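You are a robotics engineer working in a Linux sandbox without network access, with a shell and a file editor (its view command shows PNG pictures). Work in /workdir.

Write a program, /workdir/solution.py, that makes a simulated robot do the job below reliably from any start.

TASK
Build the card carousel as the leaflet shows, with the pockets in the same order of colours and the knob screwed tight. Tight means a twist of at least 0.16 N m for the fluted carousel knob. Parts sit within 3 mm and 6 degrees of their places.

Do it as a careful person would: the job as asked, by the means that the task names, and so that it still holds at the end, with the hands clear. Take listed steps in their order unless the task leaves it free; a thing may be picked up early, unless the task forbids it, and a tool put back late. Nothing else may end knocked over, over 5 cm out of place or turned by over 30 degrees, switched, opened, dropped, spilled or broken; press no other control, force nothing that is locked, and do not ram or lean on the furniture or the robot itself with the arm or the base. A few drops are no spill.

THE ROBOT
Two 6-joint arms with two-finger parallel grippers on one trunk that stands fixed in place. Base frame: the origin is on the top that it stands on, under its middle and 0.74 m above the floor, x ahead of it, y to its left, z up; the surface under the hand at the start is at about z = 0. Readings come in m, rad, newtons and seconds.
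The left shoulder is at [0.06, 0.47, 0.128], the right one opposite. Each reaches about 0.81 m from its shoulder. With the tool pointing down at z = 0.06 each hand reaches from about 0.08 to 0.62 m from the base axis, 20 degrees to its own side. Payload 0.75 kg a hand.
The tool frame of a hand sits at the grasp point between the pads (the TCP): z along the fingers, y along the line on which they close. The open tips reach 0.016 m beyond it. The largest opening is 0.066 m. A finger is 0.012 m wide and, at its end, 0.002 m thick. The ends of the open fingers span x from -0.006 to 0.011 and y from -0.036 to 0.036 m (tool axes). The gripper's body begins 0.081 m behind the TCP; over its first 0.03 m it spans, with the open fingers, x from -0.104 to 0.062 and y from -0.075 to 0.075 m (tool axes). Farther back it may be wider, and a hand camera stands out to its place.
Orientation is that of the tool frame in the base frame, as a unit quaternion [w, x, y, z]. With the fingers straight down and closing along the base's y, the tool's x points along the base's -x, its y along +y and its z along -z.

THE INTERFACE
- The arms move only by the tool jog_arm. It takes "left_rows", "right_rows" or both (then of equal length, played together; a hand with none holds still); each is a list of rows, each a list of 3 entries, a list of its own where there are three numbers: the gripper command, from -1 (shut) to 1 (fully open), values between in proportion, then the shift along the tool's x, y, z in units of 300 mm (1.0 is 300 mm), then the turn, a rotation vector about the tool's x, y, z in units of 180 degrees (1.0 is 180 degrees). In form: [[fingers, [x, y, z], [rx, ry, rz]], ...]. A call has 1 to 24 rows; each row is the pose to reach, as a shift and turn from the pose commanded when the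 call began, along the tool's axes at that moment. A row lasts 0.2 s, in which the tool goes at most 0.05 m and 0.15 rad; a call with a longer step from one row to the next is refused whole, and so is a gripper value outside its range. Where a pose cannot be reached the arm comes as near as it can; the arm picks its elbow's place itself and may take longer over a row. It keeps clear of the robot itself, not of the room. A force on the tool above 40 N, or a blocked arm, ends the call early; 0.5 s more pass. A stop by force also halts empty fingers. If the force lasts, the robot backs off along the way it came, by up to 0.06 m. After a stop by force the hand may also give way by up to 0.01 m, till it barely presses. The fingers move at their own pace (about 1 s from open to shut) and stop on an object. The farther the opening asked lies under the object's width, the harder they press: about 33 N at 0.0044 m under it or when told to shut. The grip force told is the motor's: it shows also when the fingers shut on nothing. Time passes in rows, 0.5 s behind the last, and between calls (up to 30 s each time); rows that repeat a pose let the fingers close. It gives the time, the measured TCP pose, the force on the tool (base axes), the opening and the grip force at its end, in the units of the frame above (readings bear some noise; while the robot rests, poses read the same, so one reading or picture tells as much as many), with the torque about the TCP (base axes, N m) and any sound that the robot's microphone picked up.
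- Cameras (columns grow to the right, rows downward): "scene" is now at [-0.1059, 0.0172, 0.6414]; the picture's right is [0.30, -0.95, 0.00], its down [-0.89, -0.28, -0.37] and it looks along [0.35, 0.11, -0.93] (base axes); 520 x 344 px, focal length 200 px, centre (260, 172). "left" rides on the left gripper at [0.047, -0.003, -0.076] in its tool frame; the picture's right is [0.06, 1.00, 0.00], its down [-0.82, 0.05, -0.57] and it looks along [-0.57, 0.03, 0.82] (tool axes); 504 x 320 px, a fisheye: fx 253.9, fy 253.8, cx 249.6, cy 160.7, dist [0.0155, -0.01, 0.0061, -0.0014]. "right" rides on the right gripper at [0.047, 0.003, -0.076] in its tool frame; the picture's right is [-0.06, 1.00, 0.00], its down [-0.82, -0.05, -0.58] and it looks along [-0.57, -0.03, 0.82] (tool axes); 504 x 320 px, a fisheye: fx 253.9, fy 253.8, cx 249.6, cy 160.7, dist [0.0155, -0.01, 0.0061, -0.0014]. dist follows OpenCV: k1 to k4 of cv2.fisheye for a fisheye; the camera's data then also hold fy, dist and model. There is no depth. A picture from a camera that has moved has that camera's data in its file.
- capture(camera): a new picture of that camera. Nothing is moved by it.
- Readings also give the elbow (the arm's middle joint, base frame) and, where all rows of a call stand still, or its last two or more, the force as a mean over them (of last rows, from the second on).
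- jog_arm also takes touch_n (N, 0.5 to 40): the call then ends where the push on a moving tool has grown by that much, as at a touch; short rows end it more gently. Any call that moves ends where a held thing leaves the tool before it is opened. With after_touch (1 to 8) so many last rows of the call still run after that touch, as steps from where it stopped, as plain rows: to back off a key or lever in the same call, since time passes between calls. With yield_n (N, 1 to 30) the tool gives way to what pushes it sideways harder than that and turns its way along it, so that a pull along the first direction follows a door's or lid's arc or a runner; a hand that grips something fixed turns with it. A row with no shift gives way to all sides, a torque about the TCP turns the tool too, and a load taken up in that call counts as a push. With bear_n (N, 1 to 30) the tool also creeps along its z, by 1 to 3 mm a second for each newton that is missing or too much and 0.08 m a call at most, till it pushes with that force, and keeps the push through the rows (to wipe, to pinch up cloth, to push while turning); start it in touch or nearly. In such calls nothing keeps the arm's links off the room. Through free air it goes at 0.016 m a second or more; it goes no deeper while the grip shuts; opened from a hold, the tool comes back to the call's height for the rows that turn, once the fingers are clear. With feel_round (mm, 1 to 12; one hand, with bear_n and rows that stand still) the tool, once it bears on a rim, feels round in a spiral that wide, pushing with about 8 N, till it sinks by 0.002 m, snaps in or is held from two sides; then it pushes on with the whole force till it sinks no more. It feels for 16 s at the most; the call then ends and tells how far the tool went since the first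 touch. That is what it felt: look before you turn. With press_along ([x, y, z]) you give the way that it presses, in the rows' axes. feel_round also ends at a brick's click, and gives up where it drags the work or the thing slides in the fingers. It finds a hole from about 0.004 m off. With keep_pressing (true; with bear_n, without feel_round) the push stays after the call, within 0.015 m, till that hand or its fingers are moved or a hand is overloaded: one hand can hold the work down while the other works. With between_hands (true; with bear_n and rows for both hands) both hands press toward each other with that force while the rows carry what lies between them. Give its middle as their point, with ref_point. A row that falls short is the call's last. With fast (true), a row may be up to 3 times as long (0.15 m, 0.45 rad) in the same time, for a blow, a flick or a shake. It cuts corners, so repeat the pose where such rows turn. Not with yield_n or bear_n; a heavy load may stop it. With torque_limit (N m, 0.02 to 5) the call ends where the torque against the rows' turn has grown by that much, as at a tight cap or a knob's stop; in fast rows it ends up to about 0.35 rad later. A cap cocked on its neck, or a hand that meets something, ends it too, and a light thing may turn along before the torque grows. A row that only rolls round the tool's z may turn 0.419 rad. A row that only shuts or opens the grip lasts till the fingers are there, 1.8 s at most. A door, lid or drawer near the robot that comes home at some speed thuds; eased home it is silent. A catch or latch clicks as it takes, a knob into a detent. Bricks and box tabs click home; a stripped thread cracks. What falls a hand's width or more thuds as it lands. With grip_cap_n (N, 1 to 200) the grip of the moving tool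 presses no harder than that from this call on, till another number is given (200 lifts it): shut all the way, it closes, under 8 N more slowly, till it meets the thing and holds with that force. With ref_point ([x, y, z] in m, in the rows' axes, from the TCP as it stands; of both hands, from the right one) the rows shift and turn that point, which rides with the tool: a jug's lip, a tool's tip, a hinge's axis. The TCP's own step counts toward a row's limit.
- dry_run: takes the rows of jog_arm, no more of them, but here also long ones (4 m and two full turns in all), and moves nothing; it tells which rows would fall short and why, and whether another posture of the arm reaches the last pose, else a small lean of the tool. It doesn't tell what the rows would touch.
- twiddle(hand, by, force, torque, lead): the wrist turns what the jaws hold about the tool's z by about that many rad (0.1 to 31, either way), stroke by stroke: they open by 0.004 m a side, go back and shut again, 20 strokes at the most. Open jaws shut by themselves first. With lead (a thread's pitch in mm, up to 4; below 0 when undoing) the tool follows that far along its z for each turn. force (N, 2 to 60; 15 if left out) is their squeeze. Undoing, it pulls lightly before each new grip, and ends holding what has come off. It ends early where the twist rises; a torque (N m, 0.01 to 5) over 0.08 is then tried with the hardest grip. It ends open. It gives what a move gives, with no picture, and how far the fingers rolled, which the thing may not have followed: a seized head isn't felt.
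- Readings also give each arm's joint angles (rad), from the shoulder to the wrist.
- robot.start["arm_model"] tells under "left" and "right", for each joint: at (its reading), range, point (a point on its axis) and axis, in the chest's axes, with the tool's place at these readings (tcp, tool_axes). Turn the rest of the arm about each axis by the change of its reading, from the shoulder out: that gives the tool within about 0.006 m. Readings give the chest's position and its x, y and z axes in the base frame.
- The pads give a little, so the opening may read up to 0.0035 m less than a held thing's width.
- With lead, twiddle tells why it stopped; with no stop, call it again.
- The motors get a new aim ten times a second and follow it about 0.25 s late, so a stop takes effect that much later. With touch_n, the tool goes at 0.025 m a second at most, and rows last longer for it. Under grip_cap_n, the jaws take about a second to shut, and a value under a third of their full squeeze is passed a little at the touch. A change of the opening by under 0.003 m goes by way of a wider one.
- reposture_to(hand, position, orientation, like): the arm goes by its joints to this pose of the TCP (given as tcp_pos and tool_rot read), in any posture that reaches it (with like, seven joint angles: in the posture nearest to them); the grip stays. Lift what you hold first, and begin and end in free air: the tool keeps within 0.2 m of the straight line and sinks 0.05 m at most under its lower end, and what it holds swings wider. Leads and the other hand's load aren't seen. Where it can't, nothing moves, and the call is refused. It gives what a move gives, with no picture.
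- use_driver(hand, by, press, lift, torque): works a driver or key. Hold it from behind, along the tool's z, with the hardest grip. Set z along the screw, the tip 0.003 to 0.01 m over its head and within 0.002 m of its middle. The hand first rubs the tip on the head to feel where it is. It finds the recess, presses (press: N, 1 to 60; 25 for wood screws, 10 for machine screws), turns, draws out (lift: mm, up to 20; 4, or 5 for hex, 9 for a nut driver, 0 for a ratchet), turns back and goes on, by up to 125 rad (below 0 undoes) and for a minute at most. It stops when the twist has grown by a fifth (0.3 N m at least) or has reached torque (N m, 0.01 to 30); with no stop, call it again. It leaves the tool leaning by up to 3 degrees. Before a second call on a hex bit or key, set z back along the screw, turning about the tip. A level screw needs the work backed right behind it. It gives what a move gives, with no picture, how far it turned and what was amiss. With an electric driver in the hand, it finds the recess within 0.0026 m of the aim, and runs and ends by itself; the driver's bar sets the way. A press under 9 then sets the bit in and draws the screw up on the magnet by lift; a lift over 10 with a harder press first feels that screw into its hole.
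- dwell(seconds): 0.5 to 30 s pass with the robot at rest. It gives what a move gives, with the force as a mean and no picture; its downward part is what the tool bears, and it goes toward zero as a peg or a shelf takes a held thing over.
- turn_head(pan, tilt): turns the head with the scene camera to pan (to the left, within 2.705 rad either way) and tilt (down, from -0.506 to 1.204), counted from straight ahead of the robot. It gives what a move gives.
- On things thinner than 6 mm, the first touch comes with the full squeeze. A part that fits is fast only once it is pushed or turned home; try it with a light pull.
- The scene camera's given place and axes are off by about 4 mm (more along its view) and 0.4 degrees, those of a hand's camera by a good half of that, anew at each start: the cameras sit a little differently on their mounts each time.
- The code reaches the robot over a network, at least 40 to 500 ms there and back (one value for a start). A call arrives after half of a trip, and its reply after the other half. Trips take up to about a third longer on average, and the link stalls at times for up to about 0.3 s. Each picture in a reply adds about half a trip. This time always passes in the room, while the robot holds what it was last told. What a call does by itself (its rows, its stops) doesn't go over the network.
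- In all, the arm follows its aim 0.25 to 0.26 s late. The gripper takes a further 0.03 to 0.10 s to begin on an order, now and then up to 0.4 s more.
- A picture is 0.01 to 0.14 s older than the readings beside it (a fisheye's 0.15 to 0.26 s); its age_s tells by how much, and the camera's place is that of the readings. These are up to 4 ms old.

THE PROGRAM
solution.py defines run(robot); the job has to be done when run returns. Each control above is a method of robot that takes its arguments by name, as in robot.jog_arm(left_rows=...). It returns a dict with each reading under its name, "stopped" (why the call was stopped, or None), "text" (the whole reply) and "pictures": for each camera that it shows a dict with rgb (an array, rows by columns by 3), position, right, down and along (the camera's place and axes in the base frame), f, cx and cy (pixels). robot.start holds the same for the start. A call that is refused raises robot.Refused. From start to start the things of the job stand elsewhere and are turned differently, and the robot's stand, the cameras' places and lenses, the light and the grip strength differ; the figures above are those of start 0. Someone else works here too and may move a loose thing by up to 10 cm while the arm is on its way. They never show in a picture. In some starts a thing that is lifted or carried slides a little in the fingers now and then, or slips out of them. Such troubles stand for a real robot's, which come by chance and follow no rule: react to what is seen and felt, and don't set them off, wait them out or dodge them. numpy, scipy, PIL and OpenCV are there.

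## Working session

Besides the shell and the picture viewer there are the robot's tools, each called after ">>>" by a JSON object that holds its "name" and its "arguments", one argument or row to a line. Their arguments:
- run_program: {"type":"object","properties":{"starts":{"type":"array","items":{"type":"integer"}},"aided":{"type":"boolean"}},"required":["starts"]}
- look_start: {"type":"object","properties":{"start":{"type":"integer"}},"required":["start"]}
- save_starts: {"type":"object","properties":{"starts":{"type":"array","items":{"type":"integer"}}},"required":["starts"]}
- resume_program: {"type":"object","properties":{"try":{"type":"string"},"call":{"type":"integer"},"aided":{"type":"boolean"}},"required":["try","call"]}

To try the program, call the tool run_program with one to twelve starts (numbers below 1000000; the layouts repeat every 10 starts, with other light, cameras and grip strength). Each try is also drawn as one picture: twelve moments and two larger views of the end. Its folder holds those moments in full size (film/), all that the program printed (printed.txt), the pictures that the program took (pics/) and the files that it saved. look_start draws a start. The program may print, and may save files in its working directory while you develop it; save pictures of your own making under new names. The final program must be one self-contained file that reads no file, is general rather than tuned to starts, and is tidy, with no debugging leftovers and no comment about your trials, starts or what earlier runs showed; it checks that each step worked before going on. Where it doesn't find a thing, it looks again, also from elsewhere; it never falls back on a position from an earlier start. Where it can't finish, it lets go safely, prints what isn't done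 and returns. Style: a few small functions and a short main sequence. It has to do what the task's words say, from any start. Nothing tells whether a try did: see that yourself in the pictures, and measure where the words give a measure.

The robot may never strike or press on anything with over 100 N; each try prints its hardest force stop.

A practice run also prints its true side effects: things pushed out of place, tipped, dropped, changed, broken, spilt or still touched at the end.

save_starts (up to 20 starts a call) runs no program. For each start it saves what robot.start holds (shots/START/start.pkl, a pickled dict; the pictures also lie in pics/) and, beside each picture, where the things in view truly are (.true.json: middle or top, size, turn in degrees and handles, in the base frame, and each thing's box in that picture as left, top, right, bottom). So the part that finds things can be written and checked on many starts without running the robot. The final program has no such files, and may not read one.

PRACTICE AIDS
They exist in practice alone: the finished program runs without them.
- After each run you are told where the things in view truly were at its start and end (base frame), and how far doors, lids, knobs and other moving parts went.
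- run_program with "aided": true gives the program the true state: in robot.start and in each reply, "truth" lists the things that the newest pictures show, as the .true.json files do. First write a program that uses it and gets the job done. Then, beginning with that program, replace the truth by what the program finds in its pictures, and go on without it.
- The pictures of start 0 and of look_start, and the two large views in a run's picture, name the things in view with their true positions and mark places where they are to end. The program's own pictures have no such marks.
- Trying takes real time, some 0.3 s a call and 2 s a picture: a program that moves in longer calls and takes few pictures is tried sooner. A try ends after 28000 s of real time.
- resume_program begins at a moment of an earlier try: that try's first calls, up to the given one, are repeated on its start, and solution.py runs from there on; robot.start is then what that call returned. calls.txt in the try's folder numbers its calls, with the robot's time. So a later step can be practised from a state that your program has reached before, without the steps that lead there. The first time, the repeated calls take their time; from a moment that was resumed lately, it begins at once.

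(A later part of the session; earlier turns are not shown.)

View /workdir/tmp/leafs.png

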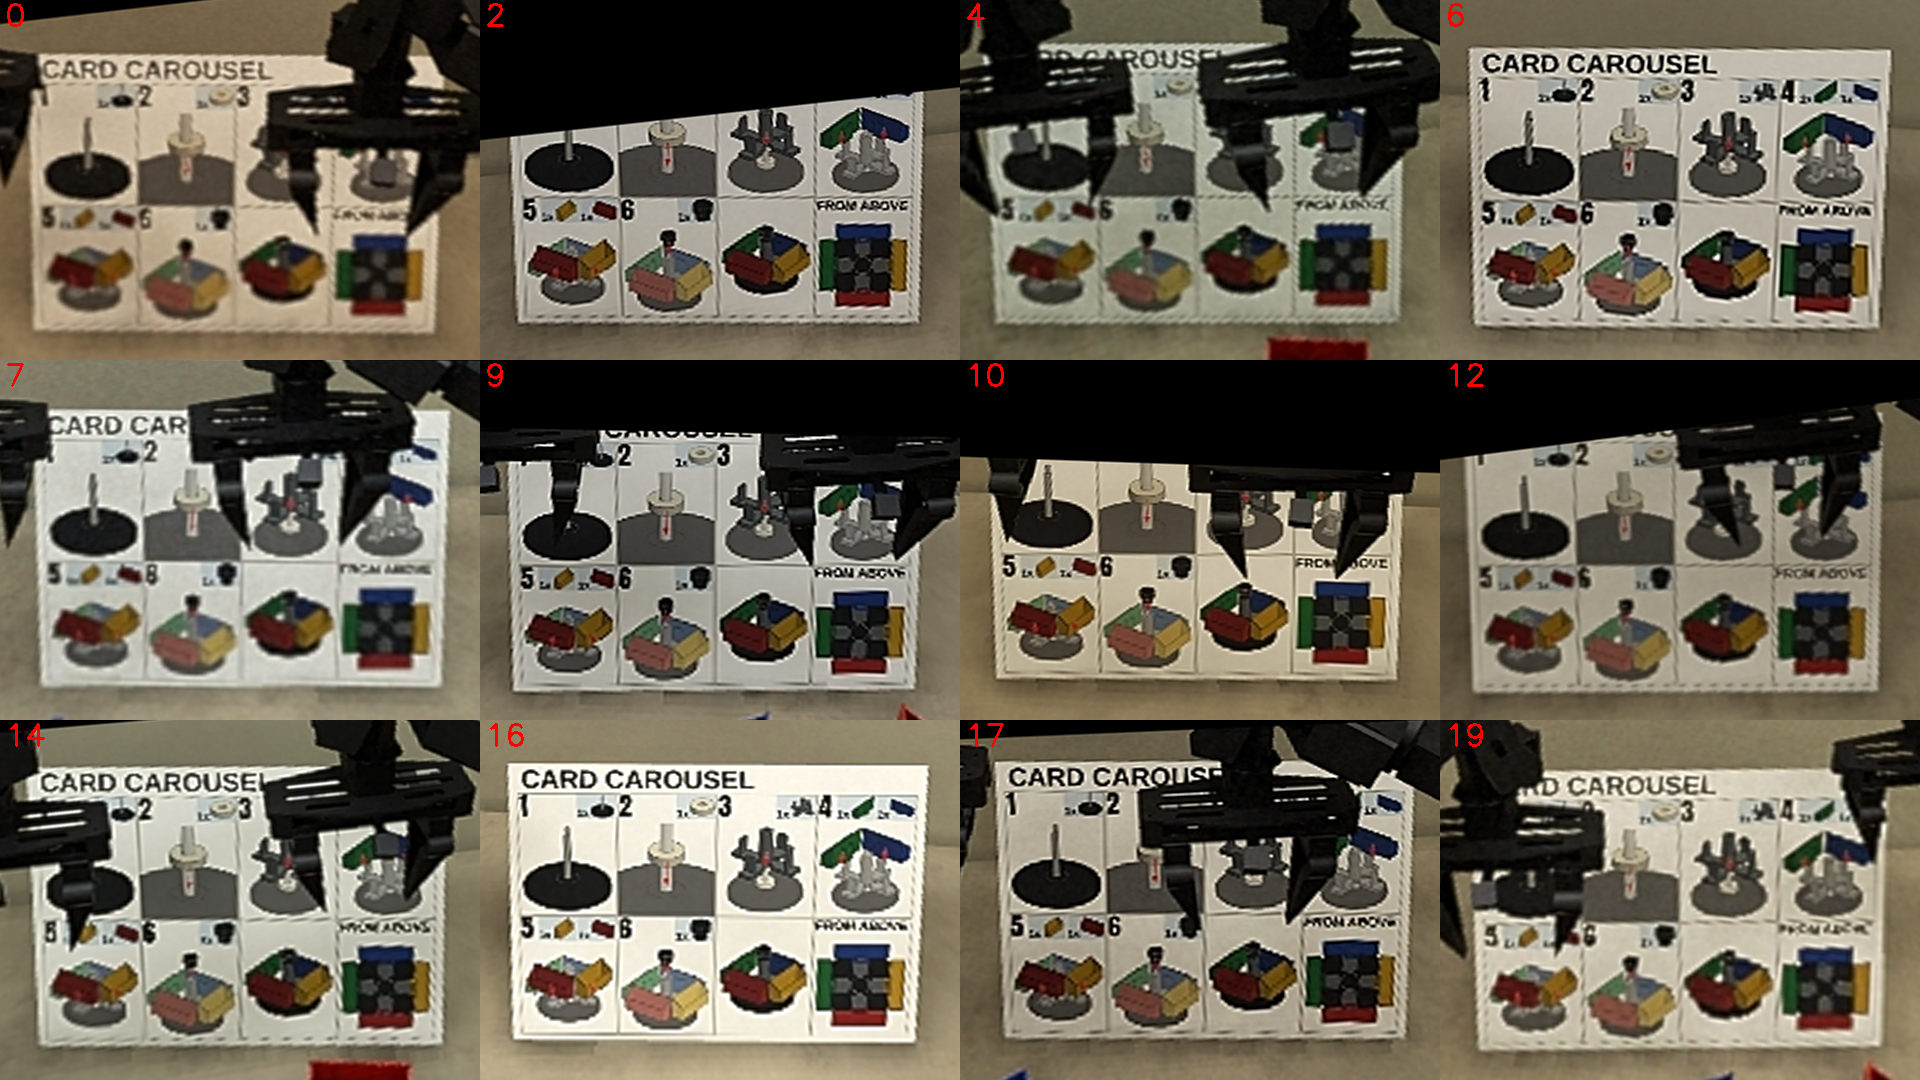

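```bash
cd /workdir; cat > solution.py <<'E'
import numpy as np, pickle, os, sys
from scipy.spatial.transform import Rotation as Rot
LOG=[]
def quat(q): return Rot.from_quat([q[1],q[2],q[3],q[0]]).as_matrix()
def run(robot):
    print(os.getcwd(), sys.version, [a for a in dir(robot) if not a.startswith('_')])
    s=robot.start
    print(s['truth'])
    LOG.append(('start',s))
    def call(name,**k):
        r=getattr(robot,name)(**k); LOG.append((name,k,r)); print('>>',name,str(k)[:200]); print(r['text']); print([a for a in r], list(r.get('pictures',{})));return r
    try:
        call('jog_arm',left_rows=[[1,[0,0,0],[0,0,0]]])
        call('jog_arm',left_rows=[[1,[0.1*i,0,0],[0,0,0]] for i in range(1,5)])
        call('dwell',seconds=1)
        call('jog_arm',left_rows=[[1,[0,0,0],[0,0,0]]]*3)
        call('jog_arm',left_rows=[[1,[0,0,0.1*i],[0,0,0]] for i in range(1,5)])
        call('jog_arm',left_rows=[[1,[0,0,0],[0,0,0]]]*3)
        r=call('capture',camera='left'); print(r['truth'])
        call('dry_run',left_rows=[[1,[0,0,0],[0,0,0.9]],[1,[-3,0,0],[0,0,0.9]]])
        call('turn_head',pan=0,tilt=1.2)
        call('capture',camera='scene')
        call('reposture_to',hand='right',position=[0.25,-0.3,0.2],orientation=[0,0,1,0])
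        call('jog_arm',right_rows=[[1,[0,0,0],[0,0,0]]]*3)
        call('jog_arm',right_rows=[[-1,[0,0,0],[0,0,0]]])
        call('capture',camera='right')
        call('jog_arm',right_rows=[[0,[0,0,0],[0,0,0]]])
        call('capture',camera='right')
    finally:
        pickle.dump(LOG,open('log.pkl','wb'))
E
```

```text
(no output)
```

>>> {"name": "run_program", "arguments": {
  "starts": [0],
  "aided": true
}}

```text
start 0: the program ran to its end; ended at 23 s after 16 calls; force stops 0; side effects: none; picture: runs/003_start0/film.png
truly, at the start (base frame, m): carousel foot middle [0.239, -0.035, 0.057], turned -19.0 degrees; white thrust ring middle [0.168, -0.173, 0.004], turned 40.0 degrees; grey carousel hub middle [0.053, 0.266, 0.035], turned 79.0 degrees; red card pocket middle [0.066, -0.099, 0.025], turned 84.0 degrees; yellow card pocket middle [0.196, 0.356, 0.025], turned -125.0 degrees; blue card pocket middle [0.204, 0.102, 0.025], turned 163.0 degrees; green card pocket middle [0.17, -0.274, 0.025], turned 120.0 degrees; fluted carousel knob middle [0.048, -0.229, 0.014], turned 28.0 degrees; leaflet middle [0.46, 0.045, 0.133], turned -87.0 degrees
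truly, at the end (base frame, m): carousel foot middle [0.239, -0.035, 0.057], turned -19.0 degrees; white thrust ring middle [0.168, -0.173, 0.004], turned 40.0 degrees; grey carousel hub middle [0.053, 0.266, 0.035], turned 79.0 degrees; red card pocket middle [0.066, -0.099, 0.025], turned 84.0 degrees; yellow card pocket middle [0.196, 0.356, 0.025], turned -125.0 degrees; blue card pocket middle [0.204, 0.102, 0.025], turned 163.0 degrees; green card pocket middle [0.17, -0.274, 0.025], turned 120.0 degrees; fluted carousel knob middle [0.048, -0.229, 0.014], turned 28.0 degrees; leaflet middle [0.46, 0.045, 0.133], turned -87.0 degrees
8, 4.86, 1.42]
right_torque: [-0.08, 0.0, -0.01]
right_finger_gap: 0.0
right_gripper_force: 24.6
right_joint angles: [0.73, -0.318, 0.0, 2.014, 0.002, 1.473, 0.73]
right_elbow: [0.0321, -0.4951, 0.4322]
right joints allow a turn about the tool's z of: [2.269, -3.665]
chest position: [-0.0, 0.0, 0.128]
chest axes: [[1.0, 0.0, 0.0], [0.0, 1.0, 0.0], [0.0, 0.0, 1.0]]
head pan, tilt: [-0.002, 1.201]
['stopped', 'text', 't', 'left_tcp_pos', 'left_tool_rot', 'left_wrist_force', 'left_mean force', 'left_torque', 'left_finger_gap', 'left_gripper_force', 'left_joint angles', 'left_elbow', 'right_tcp_pos', 'right_tool_rot', 'right_wrist_force', 'right_mean force', 'right_torque', 'right_finger_gap', 'right_gripper_force', 'right_joint angles', 'right_elbow', "right joints allow a turn about the tool's z of", 'chest position', 'chest axes', 'head pan, tilt', 'truth', 'pictures'] []
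>> capture {'camera': 'right'}
taken
['stopped', 'text', 'taken', 'truth', 'pictures'] ['right']
>> jog_arm {'right_rows': [[0, [0, 0, 0], [0, 0, 0]]]}
t: 22.2
left_tcp_pos: [0.2043, 0.2636, 0.1494]
left_tool_rot: [0.002, 0.001, 1.0, 0.001]
left_wrist_force: [0.2, 1.4, 3.2]
left_mean force: [-0.15, 1.07, 2.28]
left_torque: [0.11, 0.11, -0.01]
left_finger_gap: 0.066
left_gripper_force: 0.1
left_joint angles: [0.963, -0.316, 0.0, 2.166, -0.003, 1.292, 0.962]
left_elbow: [0.0389, 0.5, 0.432]
right_tcp_pos: [0.2501, -0.3, 0.1942]
right_tool_rot: [-0.01, 0.001, 1.0, -0.009]
right_wrist_force: [3.4, 4.6, 0.5]
right_mean force: [4.11, 4.2, 1.02]
right_torque: [-0.07, 0.08, -0.02]
right_finger_gap: 0.033
right_gripper_force: 0.1
right_joint angles: [0.728, -0.318, 0.0, 2.014, 0.002, 1.473, 0.73]
right_elbow: [0.0321, -0.4951, 0.4322]
right joints allow a turn about the tool's z of: [2.269, -3.665]
chest position: [-0.0, 0.0, 0.128]
chest axes: [[1.0, 0.0, 0.0], [0.0, 1.0, 0.0], [0.0, 0.0, 1.0]]
head pan, tilt: [-0.002, 1.201]
['stopped', 'text', 't', 'left_tcp_pos', 'left_tool_rot', 'left_wrist_force', 'left_mean force', 'left_torque', 'left_finger_gap', 'left_gripper_force', 'left_joint angles', 'left_elbow', 'right_tcp_pos', 'right_tool_rot', 'right_wrist_force', 'right_mean force', 'right_torque', 'right_finger_gap', 'right_gripper_force', 'right_joint angles', 'right_elbow', "right joints allow a turn about the tool's z of", 'chest position', 'chest axes', 'head pan, tilt', 'truth', 'pictures'] []
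>> capture {'camera': 'right'}
taken
['stopped', 'text', 'taken', 'truth', 'pictures'] ['right']
```

```bash
cd /workdir; ls -R runs/003_start0 | head -40; cat runs/003_start0/calls.txt; grep -v "^\['stopped\|chest\|elbow\|^right\|^head" runs/003_start0/printed.txt | cut -c1-900 | head -130
```

```text
runs/003_start0:
calls.txt
film
film.png
log.pkl
pics
printed.txt
solution.py

runs/003_start0/film:
00_0s.png
01_0s.png
02_6s.png
03_6s.png
04_13s.png
05_13s.png
06_13s.png
07_13s.png
08_20s.png
09_20s.png
10_23s.png
11_23s.png

runs/003_start0/pics:
000_left.json
000_left.png
000_right.json
000_right.png
000_scene.json
000_scene.png
008_left.json
008_left.png
012_scene.json
012_scene.png
017_right.json
017_right.png
019_right.json
019_right.png
1 1.0 s jog_arm
2 2.8 s jog_arm
3 4.8 s dwell
4 6.4 s jog_arm
5 8.3 s jog_arm
6 10.0 s jog_arm
7 10.5 s capture
8 11.2 s dry_run
9 12.9 s turn_head
10 13.4 s capture
11 16.2 s reposture_to
12 17.8 s jog_arm
13 19.9 s jog_arm
14 20.4 s capture
15 22.2 s jog_arm
16 22.7 s capture
/workdir/runs/003_start0 3.13.15 (main, Aug  5 2026, 12:25:43) [GCC 15.3.0] ['Refused', 'start']
[{'name': 'carousel foot', 'centre': [0.239, -0.035, 0.057], 'size': [0.132, 0.132, 0.114], 'yaw': -19.0, 'tilt': 0, 'foot_top_z': [0.0, 0.114]}, {'name': 'white thrust ring', 'centre': [0.168, -0.173, 0.004], 'size': [0.032, 0.032, 0.009], 'yaw': 40.0, 'tilt': 0, 'foot_top_z': [0.0, 0.009]}, {'name': 'grey carousel hub', 'centre': [0.053, 0.266, 0.035], 'size': [0.128, 0.128, 0.07], 'yaw': 79.0, 'tilt': 0, 'foot_top_z': [0.0, 0.07]}, {'name': 'red card pocket', 'centre': [0.066, -0.099, 0.025], 'size': [0.096, 0.034, 0.05], 'yaw': 84.0, 'tilt': 0, 'foot_top_z': [0.0, 0.05]}, {'name': 'yellow card pocket', 'centre': [0.196, 0.356, 0.025], 'size': [0.096, 0.034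, 0.05], 'yaw': -125.0, 'tilt': 0, 'foot_top_z': [0.0, 0.05]}, {'name': 'blue card pocket', 'centre': [0.204, 0.102, 0.025], 'size': [0.096, 0.034, 0.05], 'yaw': 163.0, 'tilt': 0, 'foot_top_z': [0.0, 0.05]}, {'name': 'green card poc
>> jog_arm {'left_rows': [[1, [0, 0, 0], [0, 0, 0]]]}
t: 1.0
left_tcp_pos: [0.3258, 0.2626, 0.2655]
left_tool_rot: [-0.003, 0.001, 1.0, 0.004]
left_wrist_force: [1.7, -1.7, 2.2]
left_mean force: [1.32, -1.44, 2.86]
left_torque: [0.26, 0.22, 0.03]
left_finger_gap: 0.066
left_gripper_force: 0.0
left_joint angles: [0.665, -0.061, 0.0, 1.517, -0.002, 1.696, 0.661]
left joints allow a turn about the tool's z of: [3.665, -2.269]
>> jog_arm {'left_rows': [[1, [0.1, 0, 0], [0, 0, 0]], [1, [0.2, 0, 0], [0, 0, 0]], [1, [0.30000000000000004, 0, 0], [0, 0, 0]], [1, [0.4, 0, 0], [0, 0, 0]]]}
t: 2.8
left_tcp_pos: [0.2112, 0.2612, 0.2663]
left_tool_rot: [-0.002, 0.0, 1.0, 0.003]
left_wrist_force: [5.9, -7.7, 5.7]
left_torque: [-0.24, -0.19, 0.01]
left_finger_gap: 0.066
left_gripper_force: 0.1
left_joint angles: [0.946, -0.323, 0.0, 1.778, -0.002, 1.695, 0.944]
left joints allow a turn about the tool's z of: [4.014, -2.094]
>> dwell {'seconds': 1}
t: 4.8
left_tcp_pos: [0.2099, 0.2613, 0.266]
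left_tool_rot: [-0.002, 0.0, 1.0, 0.004]
left_wrist_force: [6.8, -6.8, 4.4]
left_mean force: [6.49, -7.89, 4.98]
left_torque: [-0.28, -0.15, -0.04]
left_finger_gap: 0.066
left_gripper_force: 0.0
left_joint angles: [0.949, -0.325, 0.0, 1.78, -0.002, 1.695, 0.948]
>> jog_arm {'left_rows': [[1, [0, 0, 0], [0, 0, 0]], [1, [0, 0, 0], [0, 0, 0]], [1, [0, 0, 0], [0, 0, 0]]]}
t: 6.4
left_tcp_pos: [0.2097, 0.2616, 0.2658]
left_tool_rot: [-0.002, 0.001, 1.0, 0.004]
left_wrist_force: [5.2, -6.7, 3.4]
left_mean force: [5.79, -7.02, 3.99]
left_torque: [-0.2, -0.13, -0.02]
left_finger_gap: 0.066
left_gripper_force: 0.1
left_joint angles: [0.949, -0.326, 0.0, 1.782, -0.002, 1.696, 0.948]
left joints allow a turn about the tool's z of: [4.014, -2.094]
>> jog_arm {'left_rows': [[1, [0, 0, 0.1], [0, 0, 0]], [1, [0, 0, 0.2], [0, 0, 0]], [1, [0, 0, 0.30000000000000004], [0, 0, 0]], [1, [0, 0, 0.4], [0, 0, 0]]]}
t: 8.3
left_tcp_pos: [0.2054, 0.2628, 0.1528]
left_tool_rot: [0.004, 0.0, 1.0, -0.002]
left_wrist_force: [1.5, -0.6, 5.2]
left_torque: [0.17, 0.19, -0.01]
left_finger_gap: 0.066
left_gripper_force: 0.0
left_joint angles: [0.962, -0.318, 0.0, 2.155, -0.003, 1.299, 0.962]
left joints allow a turn about the tool's z of: [4.014, -2.094]
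>> jog_arm {'left_rows': [[1, [0, 0, 0], [0, 0, 0]], [1, [0, 0, 0], [0, 0, 0]], [1, [0, 0, 0], [0, 0, 0]]]}
t: 10.0
left_tcp_pos: [0.2049, 0.2627, 0.1513]
left_tool_rot: [0.003, 0.001, 1.0, -0.001]
left_wrist_force: [1.6, -0.9, 5.5]
left_mean force: [1.38, -0.64, 6.25]
left_torque: [0.21, 0.23, -0.01]
left_finger_gap: 0.066
left_gripper_force: 0.0
left_joint angles: [0.963, -0.318, 0.0, 2.161, -0.003, 1.293, 0.962]
left joints allow a turn about the tool's z of: [4.014, -2.094]
>> capture {'camera': 'left'}
taken
[{'name': 'carousel foot', 'centre': [0.239, -0.035, 0.057], 'size': [0.132, 0.132, 0.114], 'yaw': -19.0, 'tilt': 0, 'foot_top_z': [0.0, 0.114]}, {'name': 'white thrust ring', 'centre': [0.168, -0.173, 0.004], 'size': [0.032, 0.032, 0.009], 'yaw': 40.0, 'tilt': 0, 'foot_top_z': [0.0, 0.009]}, {'name': 'grey carousel hub', 'centre': [0.053, 0.266, 0.035], 'size': [0.128, 0.128, 0.07], 'yaw': 79.0, 'tilt': 0, 'foot_top_z': [0.0, 0.07]}, {'name': 'red card pocket', 'centre': [0.066, -0.099, 0.025], 'size': [0.096, 0.034, 0.05], 'yaw': 84.0, 'tilt': 0, 'foot_top_z': [0.0, 0.05]}, {'name': 'yellow card pocket', 'centre': [0.196, 0.356, 0.025], 'size': [0.096, 0.034, 0.05], 'yaw': -125.0, 'tilt': 0, 'foot_top_z': [0.0, 0.05]}, {'name': 'blue card pocket', 'centre': [0.204, 0.102, 0.025], 'size': [0.096, 0.034, 0.05], 'yaw': 163.0, 'tilt': 0, 'foot_top_z': [0.0, 0.05]}, {'name': 'green card poc
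>> dry_run {'left_rows': [[1, [0, 0, 0], [0, 0, 0.9]], [1, [-3, 0, 0], [0, 0, 0.9]]]}
left hand would fall short: row 2 (row 2: the arm is stretched; short by 0.521 m and 0.0 rad; no clear posture reaches the last pose from here)
>> turn_head {'pan': 0, 'tilt': 1.2}
t: 12.9
left_tcp_pos: [0.2047, 0.2633, 0.1507]
left_tool_rot: [0.003, 0.001, 1.0, 0.0]
left_wrist_force: [0.9, -1.5, 4.4]
left_torque: [0.15, 0.24, 0.01]
left_finger_gap: 0.066
left_gripper_force: 0.0
left_joint angles: [0.963, -0.318, 0.0, 2.162, -0.003, 1.293, 0.962]
>> capture {'camera': 'scene'}
taken
>> reposture_to {'hand': 'right', 'position': [0.25, -0.3, 0.2], 'orientation': [0, 0, 1, 0]}
t: 16.2
left_tcp_pos: [0.2045, 0.2633, 0.1501]
left_tool_rot: [0.002, 0.001, 1.0, 0.0]
left_wrist_force: [0.5, 0.6, 4.0]
left_torque: [0.11, 0.15, 0.01]
left_finger_gap: 0.066
left_gripper_force: 0.0
left_joint angles: [0.963, -0.316, 0.0, 2.164, -0.003, 1.293, 0.962]
>> jog_arm {'right_rows': [[1, [0, 0, 0], [0, 0, 0]], [1, [0, 0, 0], [0, 0, 0]], [1, [0, 0, 0], [0, 0, 0]]]}
t: 17.8
left_tcp_pos: [0.2044, 0.2634, 0.1499]
left_tool_rot: [0.002, 0.001, 1.0, 0.001]
left_wrist_force: [-0.7, 0.2, 2.6]
left_mean force: [-0.1, 0.81, 3.12]
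left_torque: [0.12, 0.15, 0.02]
left_finger_gap: 0.066
left_gripper_force: 0.0
left_joint angles: [0.963, -0.316, 0.0, 2.164, -0.003, 1.293, 0.962]
>> jog_arm {'right_rows': [[-1, [0, 0, 0], [0, 0, 0]]]}
t: 19.9
left_tcp_pos: [0.2043, 0.2635, 0.1496]
left_tool_rot: [0.002, 0.001, 1.0, 0.001]
left_wrist_force: [0.0, 2.2, 2.2]
left_mean force: [-0.17, 0.88, 2.98]
left_torque: [0.12, 0.17, -0.02]
left_finger_gap: 0.066
left_gripper_force: 0.0
left_joint angles: [0.963, -0.316, 0.0, 2.166, -0.003, 1.292, 0.962]
>> capture {'camera': 'right'}
taken
>> jog_arm {'right_rows': [[0, [0, 0, 0], [0, 0, 0]]]}
t: 22.2
left_tcp_pos: [0.2043, 0.2636, 0.1494]
left_tool_rot: [0.002, 0.001, 1.0, 0.001]
left_wrist_force: [0.2, 1.4, 3.2]
left_mean force: [-0.15, 1.07, 2.28]
left_torque: [0.11, 0.11, -0.01]
left_finger_gap: 0.066
left_gripper_force: 0.1
left_joint angles: [0.963, -0.316, 0.0, 2.166, -0.003, 1.292, 0.962]
>> capture {'camera': 'right'}
taken
```

View /workdir/runs/003_start0/film.png

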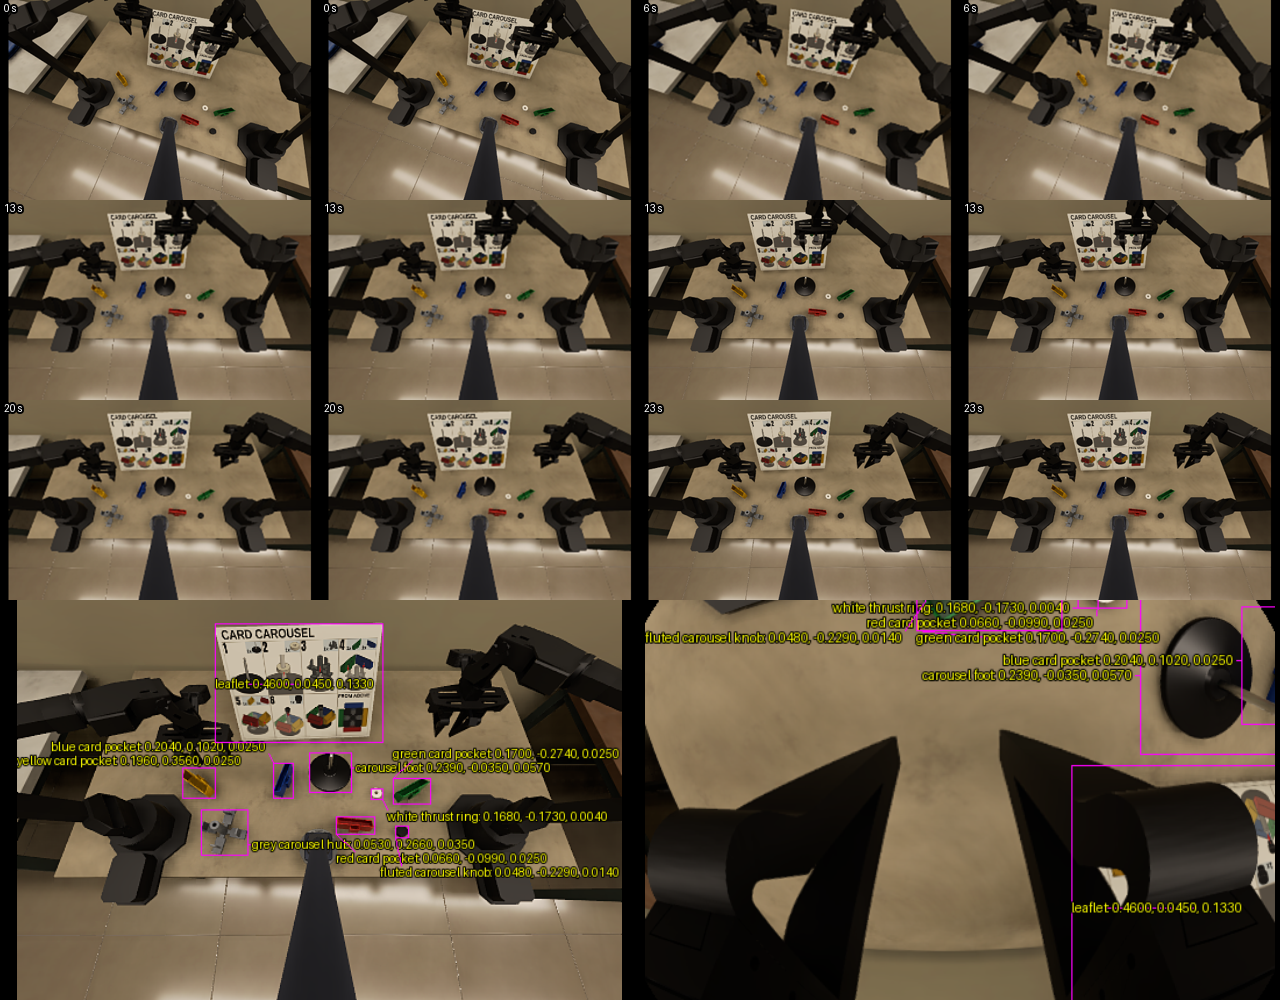

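```bash
cd /workdir; mkdir -p dev; cat > dev/devlib.py <<'E'
import numpy as np, pickle, os, sys
from scipy.spatial.transform import Rotation as Rot
def quat(q): return Rot.from_quat([q[1],q[2],q[3],q[0]]).as_matrix()
def toquat(R):
    q=Rot.from_matrix(R).as_quat(); return [float(q[3]),*map(float,q[:3])]
def rv(v): return Rot.from_rotvec(v).as_matrix()
def down(yaw,lean=0):
    """camera sits behind, looks toward heading yaw; lean>0 tips the fingers toward the camera side"""
    return rv([0,0,yaw])@np.diag([-1.,1,-1])@rv([0,lean,0])
class Logged:
    def __init__(s,robot):
        s._r=robot; s.start=robot.start; s.Refused=robot.Refused; s.log=[('start',{},robot.start)]
    def __getattr__(s,n):
        def f(**k):
            r=getattr(s._r,n)(**k); s.log.append((n,k,r)); return r
        return f
    def save(s): pickle.dump(s.log,open('log.pkl','wb'))
class Arm:
    def __init__(s,robot,side):
        s.r=robot; s.side=side; s.last=robot.start
        s.p=np.array(robot.start[side+'_tcp_pos']); s.R=quat(robot.start[side+'_tool_rot']); s.g=1
    def read(s): return np.array(s.last[s.side+'_tcp_pos']),quat(s.last[s.side+'_tool_rot'])
    def go(s,p=None,R=None,g=None,step=0.04,hold=2,**k):
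        p=s.p if p is None else np.array(p,float); R=s.R if R is None else R
        if g is not None: s.g=g
        w=Rot.from_matrix(s.R.T@R).as_rotvec()
        n=max(1,int(np.ceil(max(np.linalg.norm(p-s.p)/step,np.linalg.norm(w)/0.14))))
        poses=[(s.p+(p-s.p)*i/n,s.R@rv(w*i/n)) for i in range(1,n+1)]; poses+=poses[-1:]*hold
        for i in range(0,len(poses),20):
            ch=poses[i:i+20]
            rows=[[float(s.g),(s.R.T@(a-s.p)/0.3).tolist(),(Rot.from_matrix(s.R.T@b).as_rotvec()/np.pi).tolist()] for a,b in ch]
            s.last=s.r.jog_arm(**{s.side+'_rows':rows},**k); s.p,s.R=ch[-1]
            if s.last['stopped']:
                print('STOP',s.last['stopped']); s.p,s.R=s.read(); break
        a,b=s.read()
        e=np.linalg.norm(a-s.p)
        if e>0.02: print('far off',a,s.p,s.last['text'][:300])
        return s.last
    def jump(s,p,R):
        s.last=s.r.reposture_to(hand=s.side,position=list(map(float,p)),orientation=toquat(R)); s.p=np.array(p,float); s.R=R
    def snap(s): return s.r.capture(camera=s.side)
E
cat > solution.py <<'E'
import sys; sys.path.insert(0,'/workdir/dev')
from devlib import *
def run(robot):
    robot=Logged(robot)
    T={t['name'].split()[0]:np.array(t['centre']) for t in robot.start['truth']}
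    L,Rr=Arm(robot,'left'),Arm(robot,'right')
    def view(a,tgt,yaw,lean,d,off=0.02):
        R=down(np.radians(yaw),np.radians(lean))
        p=tgt-R@np.array([off,0,d])
        a.go([*a.p[:2],max(a.p[2],0.17)],hold=0)
        a.go([*p[:2],max(p[2],0.17)],R,hold=0); a.go(p,R,hold=4); a.snap(); print(a.side,yaw,lean,a.p.round(3),a.read()[0],a.last[a.side+'_joint angles'])
    try:
        Rr.go([0.25,-0.35,0.26])
        for yaw,lean,d in [(0,0,0.07),(-45,25,0.07),(-100,25,0.07),(-100,-20,0.08),(-145,0,0.07),(-60,-45,0.09)]:
            view(L,T['grey'],yaw,lean,d,0.0)
        for yaw,lean,d in [(-17,20,0.055),(-107,20,0.055),(-107,-25,0.06),(-60,0,0.055),(-150,0,0.055),(-107,-55,0.07)]:
            view(L,T['blue'],yaw,lean,d,0.0)
        L.go([0.2,0.2,0.2]); L.go([0.25,0.35,0.25],down(0))
        for yaw,lean,d in [(0,20,0.055),(0,-20,0.055),(90,20,0.055),(90,-30,0.06),(45,0,0.055)]:
            view(Rr,T['red'],yaw,lean,d,0.0)
        for yaw,lean,d in [(90,0,0.03),(90,25,0.035),(90,-35,0.04)]:
            view(Rr,T['fluted'],yaw,lean,d,0.0)
        for yaw,lean,d in [(90,0,0.03),(90,25,0.035),(90,-30,0.04)]:
            view(Rr,T['white'],yaw,lean,d,0.0)
        for yaw,lean,d in [(70,0,0.03),(70,-45,0.03),(70,-55,0.06)]:
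            view(Rr,T['carousel']+[0,0,0.057],yaw,lean,d,0.0)
    finally:
        robot.save()
E
```

```text
(no output)
```

>>> {"name": "run_program", "arguments": {
  "starts": [0],
  "aided": true
}}

```text
start 0: the program ran to its end; ended at 195 s after 107 calls; force stops 0; side effects: none; picture: runs/004_start0/film.png
truly, at the start (base frame, m): carousel foot middle [0.239, -0.035, 0.057], turned -19.0 degrees; white thrust ring middle [0.168, -0.173, 0.004], turned 40.0 degrees; grey carousel hub middle [0.053, 0.266, 0.035], turned 79.0 degrees; red card pocket middle [0.066, -0.099, 0.025], turned 84.0 degrees; yellow card pocket middle [0.196, 0.356, 0.025], turned -125.0 degrees; blue card pocket middle [0.204, 0.102, 0.025], turned 163.0 degrees; green card pocket middle [0.17, -0.274, 0.025], turned 120.0 degrees; fluted carousel knob middle [0.048, -0.229, 0.014], turned 28.0 degrees; leaflet middle [0.46, 0.045, 0.133], turned -87.0 degrees
truly, at the end (base frame, m): carousel foot middle [0.161, -0.066, 0.057], turned -20.0 degrees; white thrust ring middle [0.168, -0.173, 0.004], turned 40.0 degrees; grey carousel hub middle [0.053, 0.266, 0.035], turned 79.0 degrees; red card pocket middle [0.066, -0.099, 0.025], turned 84.0 degrees; yellow card pocket middle [0.196, 0.356, 0.025], turned -125.0 degrees; blue card pocket middle [0.204, 0.102, 0.025], turned 163.0 degrees; green card pocket middle [0.17, -0.274, 0.025], turned 120.0 degrees; fluted carousel knob middle [0.048, -0.229, 0.014], turned 28.0 degrees; leaflet middle [0.46, 0.045, 0.133], turned -87.0 degrees
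, 1.491, -0.073]
left -100 -20 [0.058 0.293 0.11 ] [0.0601 0.2925 0.1117] [1.484, -0.834, 0.0, 2.658, 0.094, 0.969, -0.305]
left -145 0 [0.053 0.266 0.105] [0.0545 0.2657 0.1094] [1.609, -0.442, 0.0, 2.409, -0.014, 1.166, -0.916]
left -60 -45 [0.021 0.321 0.099] [0.0219 0.3208 0.1143] [2.908, -0.723, 0.0, 2.772, -0.759, 1.429, 2.103]
left -17 20 [0.222 0.097 0.077] [0.2225 0.0937 0.0919] [1.051, 0.403, 0.0, 1.508, 0.232, 1.482, 0.7]
left -107 20 [0.199 0.084 0.077] [0.2    0.0816 0.0962] [1.316, 0.443, 0.0, 1.431, -0.188, 1.564, -0.52]
left -107 -25 [0.211 0.126 0.079] [0.2137 0.1244 0.0976] [0.984, -0.005, 0.0, 2.098, 0.454, 0.81, -1.169]
left -60 0 [0.204 0.102 0.08 ] [0.2053 0.0998 0.0984] [1.201, 0.201, 0.0, 1.754, -0.009, 1.18, 0.147]
left -150 0 [0.204 0.102 0.08 ] [0.2074 0.101  0.0967] [1.194, 0.201, 0.0, 1.759, -0.009, 1.173, -1.419]
left -107 -55 [0.221 0.157 0.065] [0.2231 0.1575 0.0828] [0.635, 0.03, 0.0, 2.414, 1.377, 0.911, -2.29]
right 0 20 [ 0.085 -0.099  0.077] [ 0.0879 -0.0991  0.0834] [1.321, 0.188, 0.0, 1.866, 0.358, 1.185, 1.166]
right 0 -20 [ 0.047 -0.099  0.077] [ 0.0478 -0.0968  0.0827] [1.787, 0.19, 0.0, 1.873, -0.38, 1.175, 1.951]
right 90 20 [ 0.066 -0.08   0.077] [ 0.0652 -0.0792  0.0834] [1.564, 0.417, 0.0, 1.517, -0.012, 1.545, -0.003]
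right 90 -30 [ 0.066 -0.129  0.077] [ 0.0662 -0.1267  0.0832] [1.553, -0.195, 0.0, 2.407, 0.002, 0.393, -0.021]
right 45 0 [ 0.066 -0.099  0.08 ] [ 0.0662 -0.0978  0.086 ] [1.562, 0.138, 0.0, 1.887, -0.014, 1.107, 0.778]
right 90 0 [ 0.048 -0.229  0.044] [ 0.0494 -0.2284  0.0494] [1.625, -0.187, 0.0, 2.421, -0.016, 0.895, 0.061]
right 90 25 [ 0.048 -0.214  0.046] [ 0.048  -0.2115  0.0501] [1.614, 0.143, 0.0, 2.086, 0.003, 1.328, 0.044]
right 90 -35 [ 0.048 -0.252  0.047] [ 0.0478 -0.252   0.0514] [1.717, -0.628, 0.0, 2.899, -0.384, 0.267, 0.485]
right 90 0 [ 0.168 -0.173  0.034] [ 0.1688 -0.1694  0.0412] [1.227, 0.061, 0.0, 2.166, -0.005, 0.895, -0.344]
right 90 25 [ 0.168 -0.158  0.036] [ 0.1704 -0.155   0.0415] [1.306, 0.356, 0.0, 1.796, -0.12, 1.398, -0.223]
right 90 -30 [ 0.168 -0.193  0.039] [ 0.1693 -0.1895  0.046 ] [1.025, -0.194, 0.0, 2.571, 0.761, 0.393, -1.21]
right 70 0 [ 0.239 -0.035  0.144] [ 0.2393 -0.0355  0.1511] [1.18, 0.391, 0.0, 1.288, -0.002, 1.452, -0.045]
right 70 -45 [ 0.232 -0.055  0.135] [ 0.2313 -0.0549  0.1429] [1.161, -0.047, 0.0, 2.135, 0.159, 0.258, -0.201]
right 70 -55 [ 0.222 -0.081  0.148] [ 0.2204 -0.0799  0.1625] [1.157, -0.188, 0.0, 2.32, 0.92, 0.063, -0.965]
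```

```bash
cd /workdir; cat > dev/mont.py <<'E'
import pickle,sys,numpy as np,cv2
def pics(run):
    log=pickle.load(open(f'{run}/log.pkl','rb')); out=[]
    for i,(n,k,r) in enumerate(log):
        if n=='capture':
            for c,p in r['pictures'].items(): out.append((i,c,p))
    return out
def mont(ims,cols,fn,scale=1):
    ims=[cv2.resize(i,None,fx=scale,fy=scale,interpolation=cv2.INTER_CUBIC) if scale!=1 else i for i in ims]
    h=max(i.shape[0] for i in ims); w=max(i.shape[1] for i in ims)
    ims=[np.pad(i,((0,h-i.shape[0]),(0,w-i.shape[1]),(0,0))) for i in ims]
    while len(ims)%cols: ims.append(ims[0]*0)
    cv2.imwrite(fn,np.vstack([np.hstack(ims[i:i+cols]) for i in range(0,len(ims),cols)]))
if __name__=='__main__':
    P=pics(sys.argv[1]); a,b=int(sys.argv[2]),int(sys.argv[3]); cols=int(sys.argv[4]); sc=float(sys.argv[5])
    ims=[]
    for j,(i,c,p) in list(enumerate(P))[a:b]:
        im=(255*(p['rgb'][:,:,::-1]/255.)**0.75).astype('u1').copy(); cv2.putText(im,f'{j} call{i} {c}',(3,im.shape[0]-6),0,0.5,(0,255,255),1); ims.append(im)
    mont(ims,cols,'tmp/m.png' if len(sys.argv)<7 else sys.argv[6],sc)
E
python3 dev/mont.py runs/004_start0 0 6 2 1.7 tmp/m1.png;python3 dev/mont.py runs/004_start0 6 12 2 1.7 tmp/m2.png;python3 dev/mont.py runs/004_start0 12 17 2 1.7 tmp/m3.png;python3 dev/mont.py runs/004_start0 17 26 3 1.3 tmp/m4.png
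```

```text
(no output)
```

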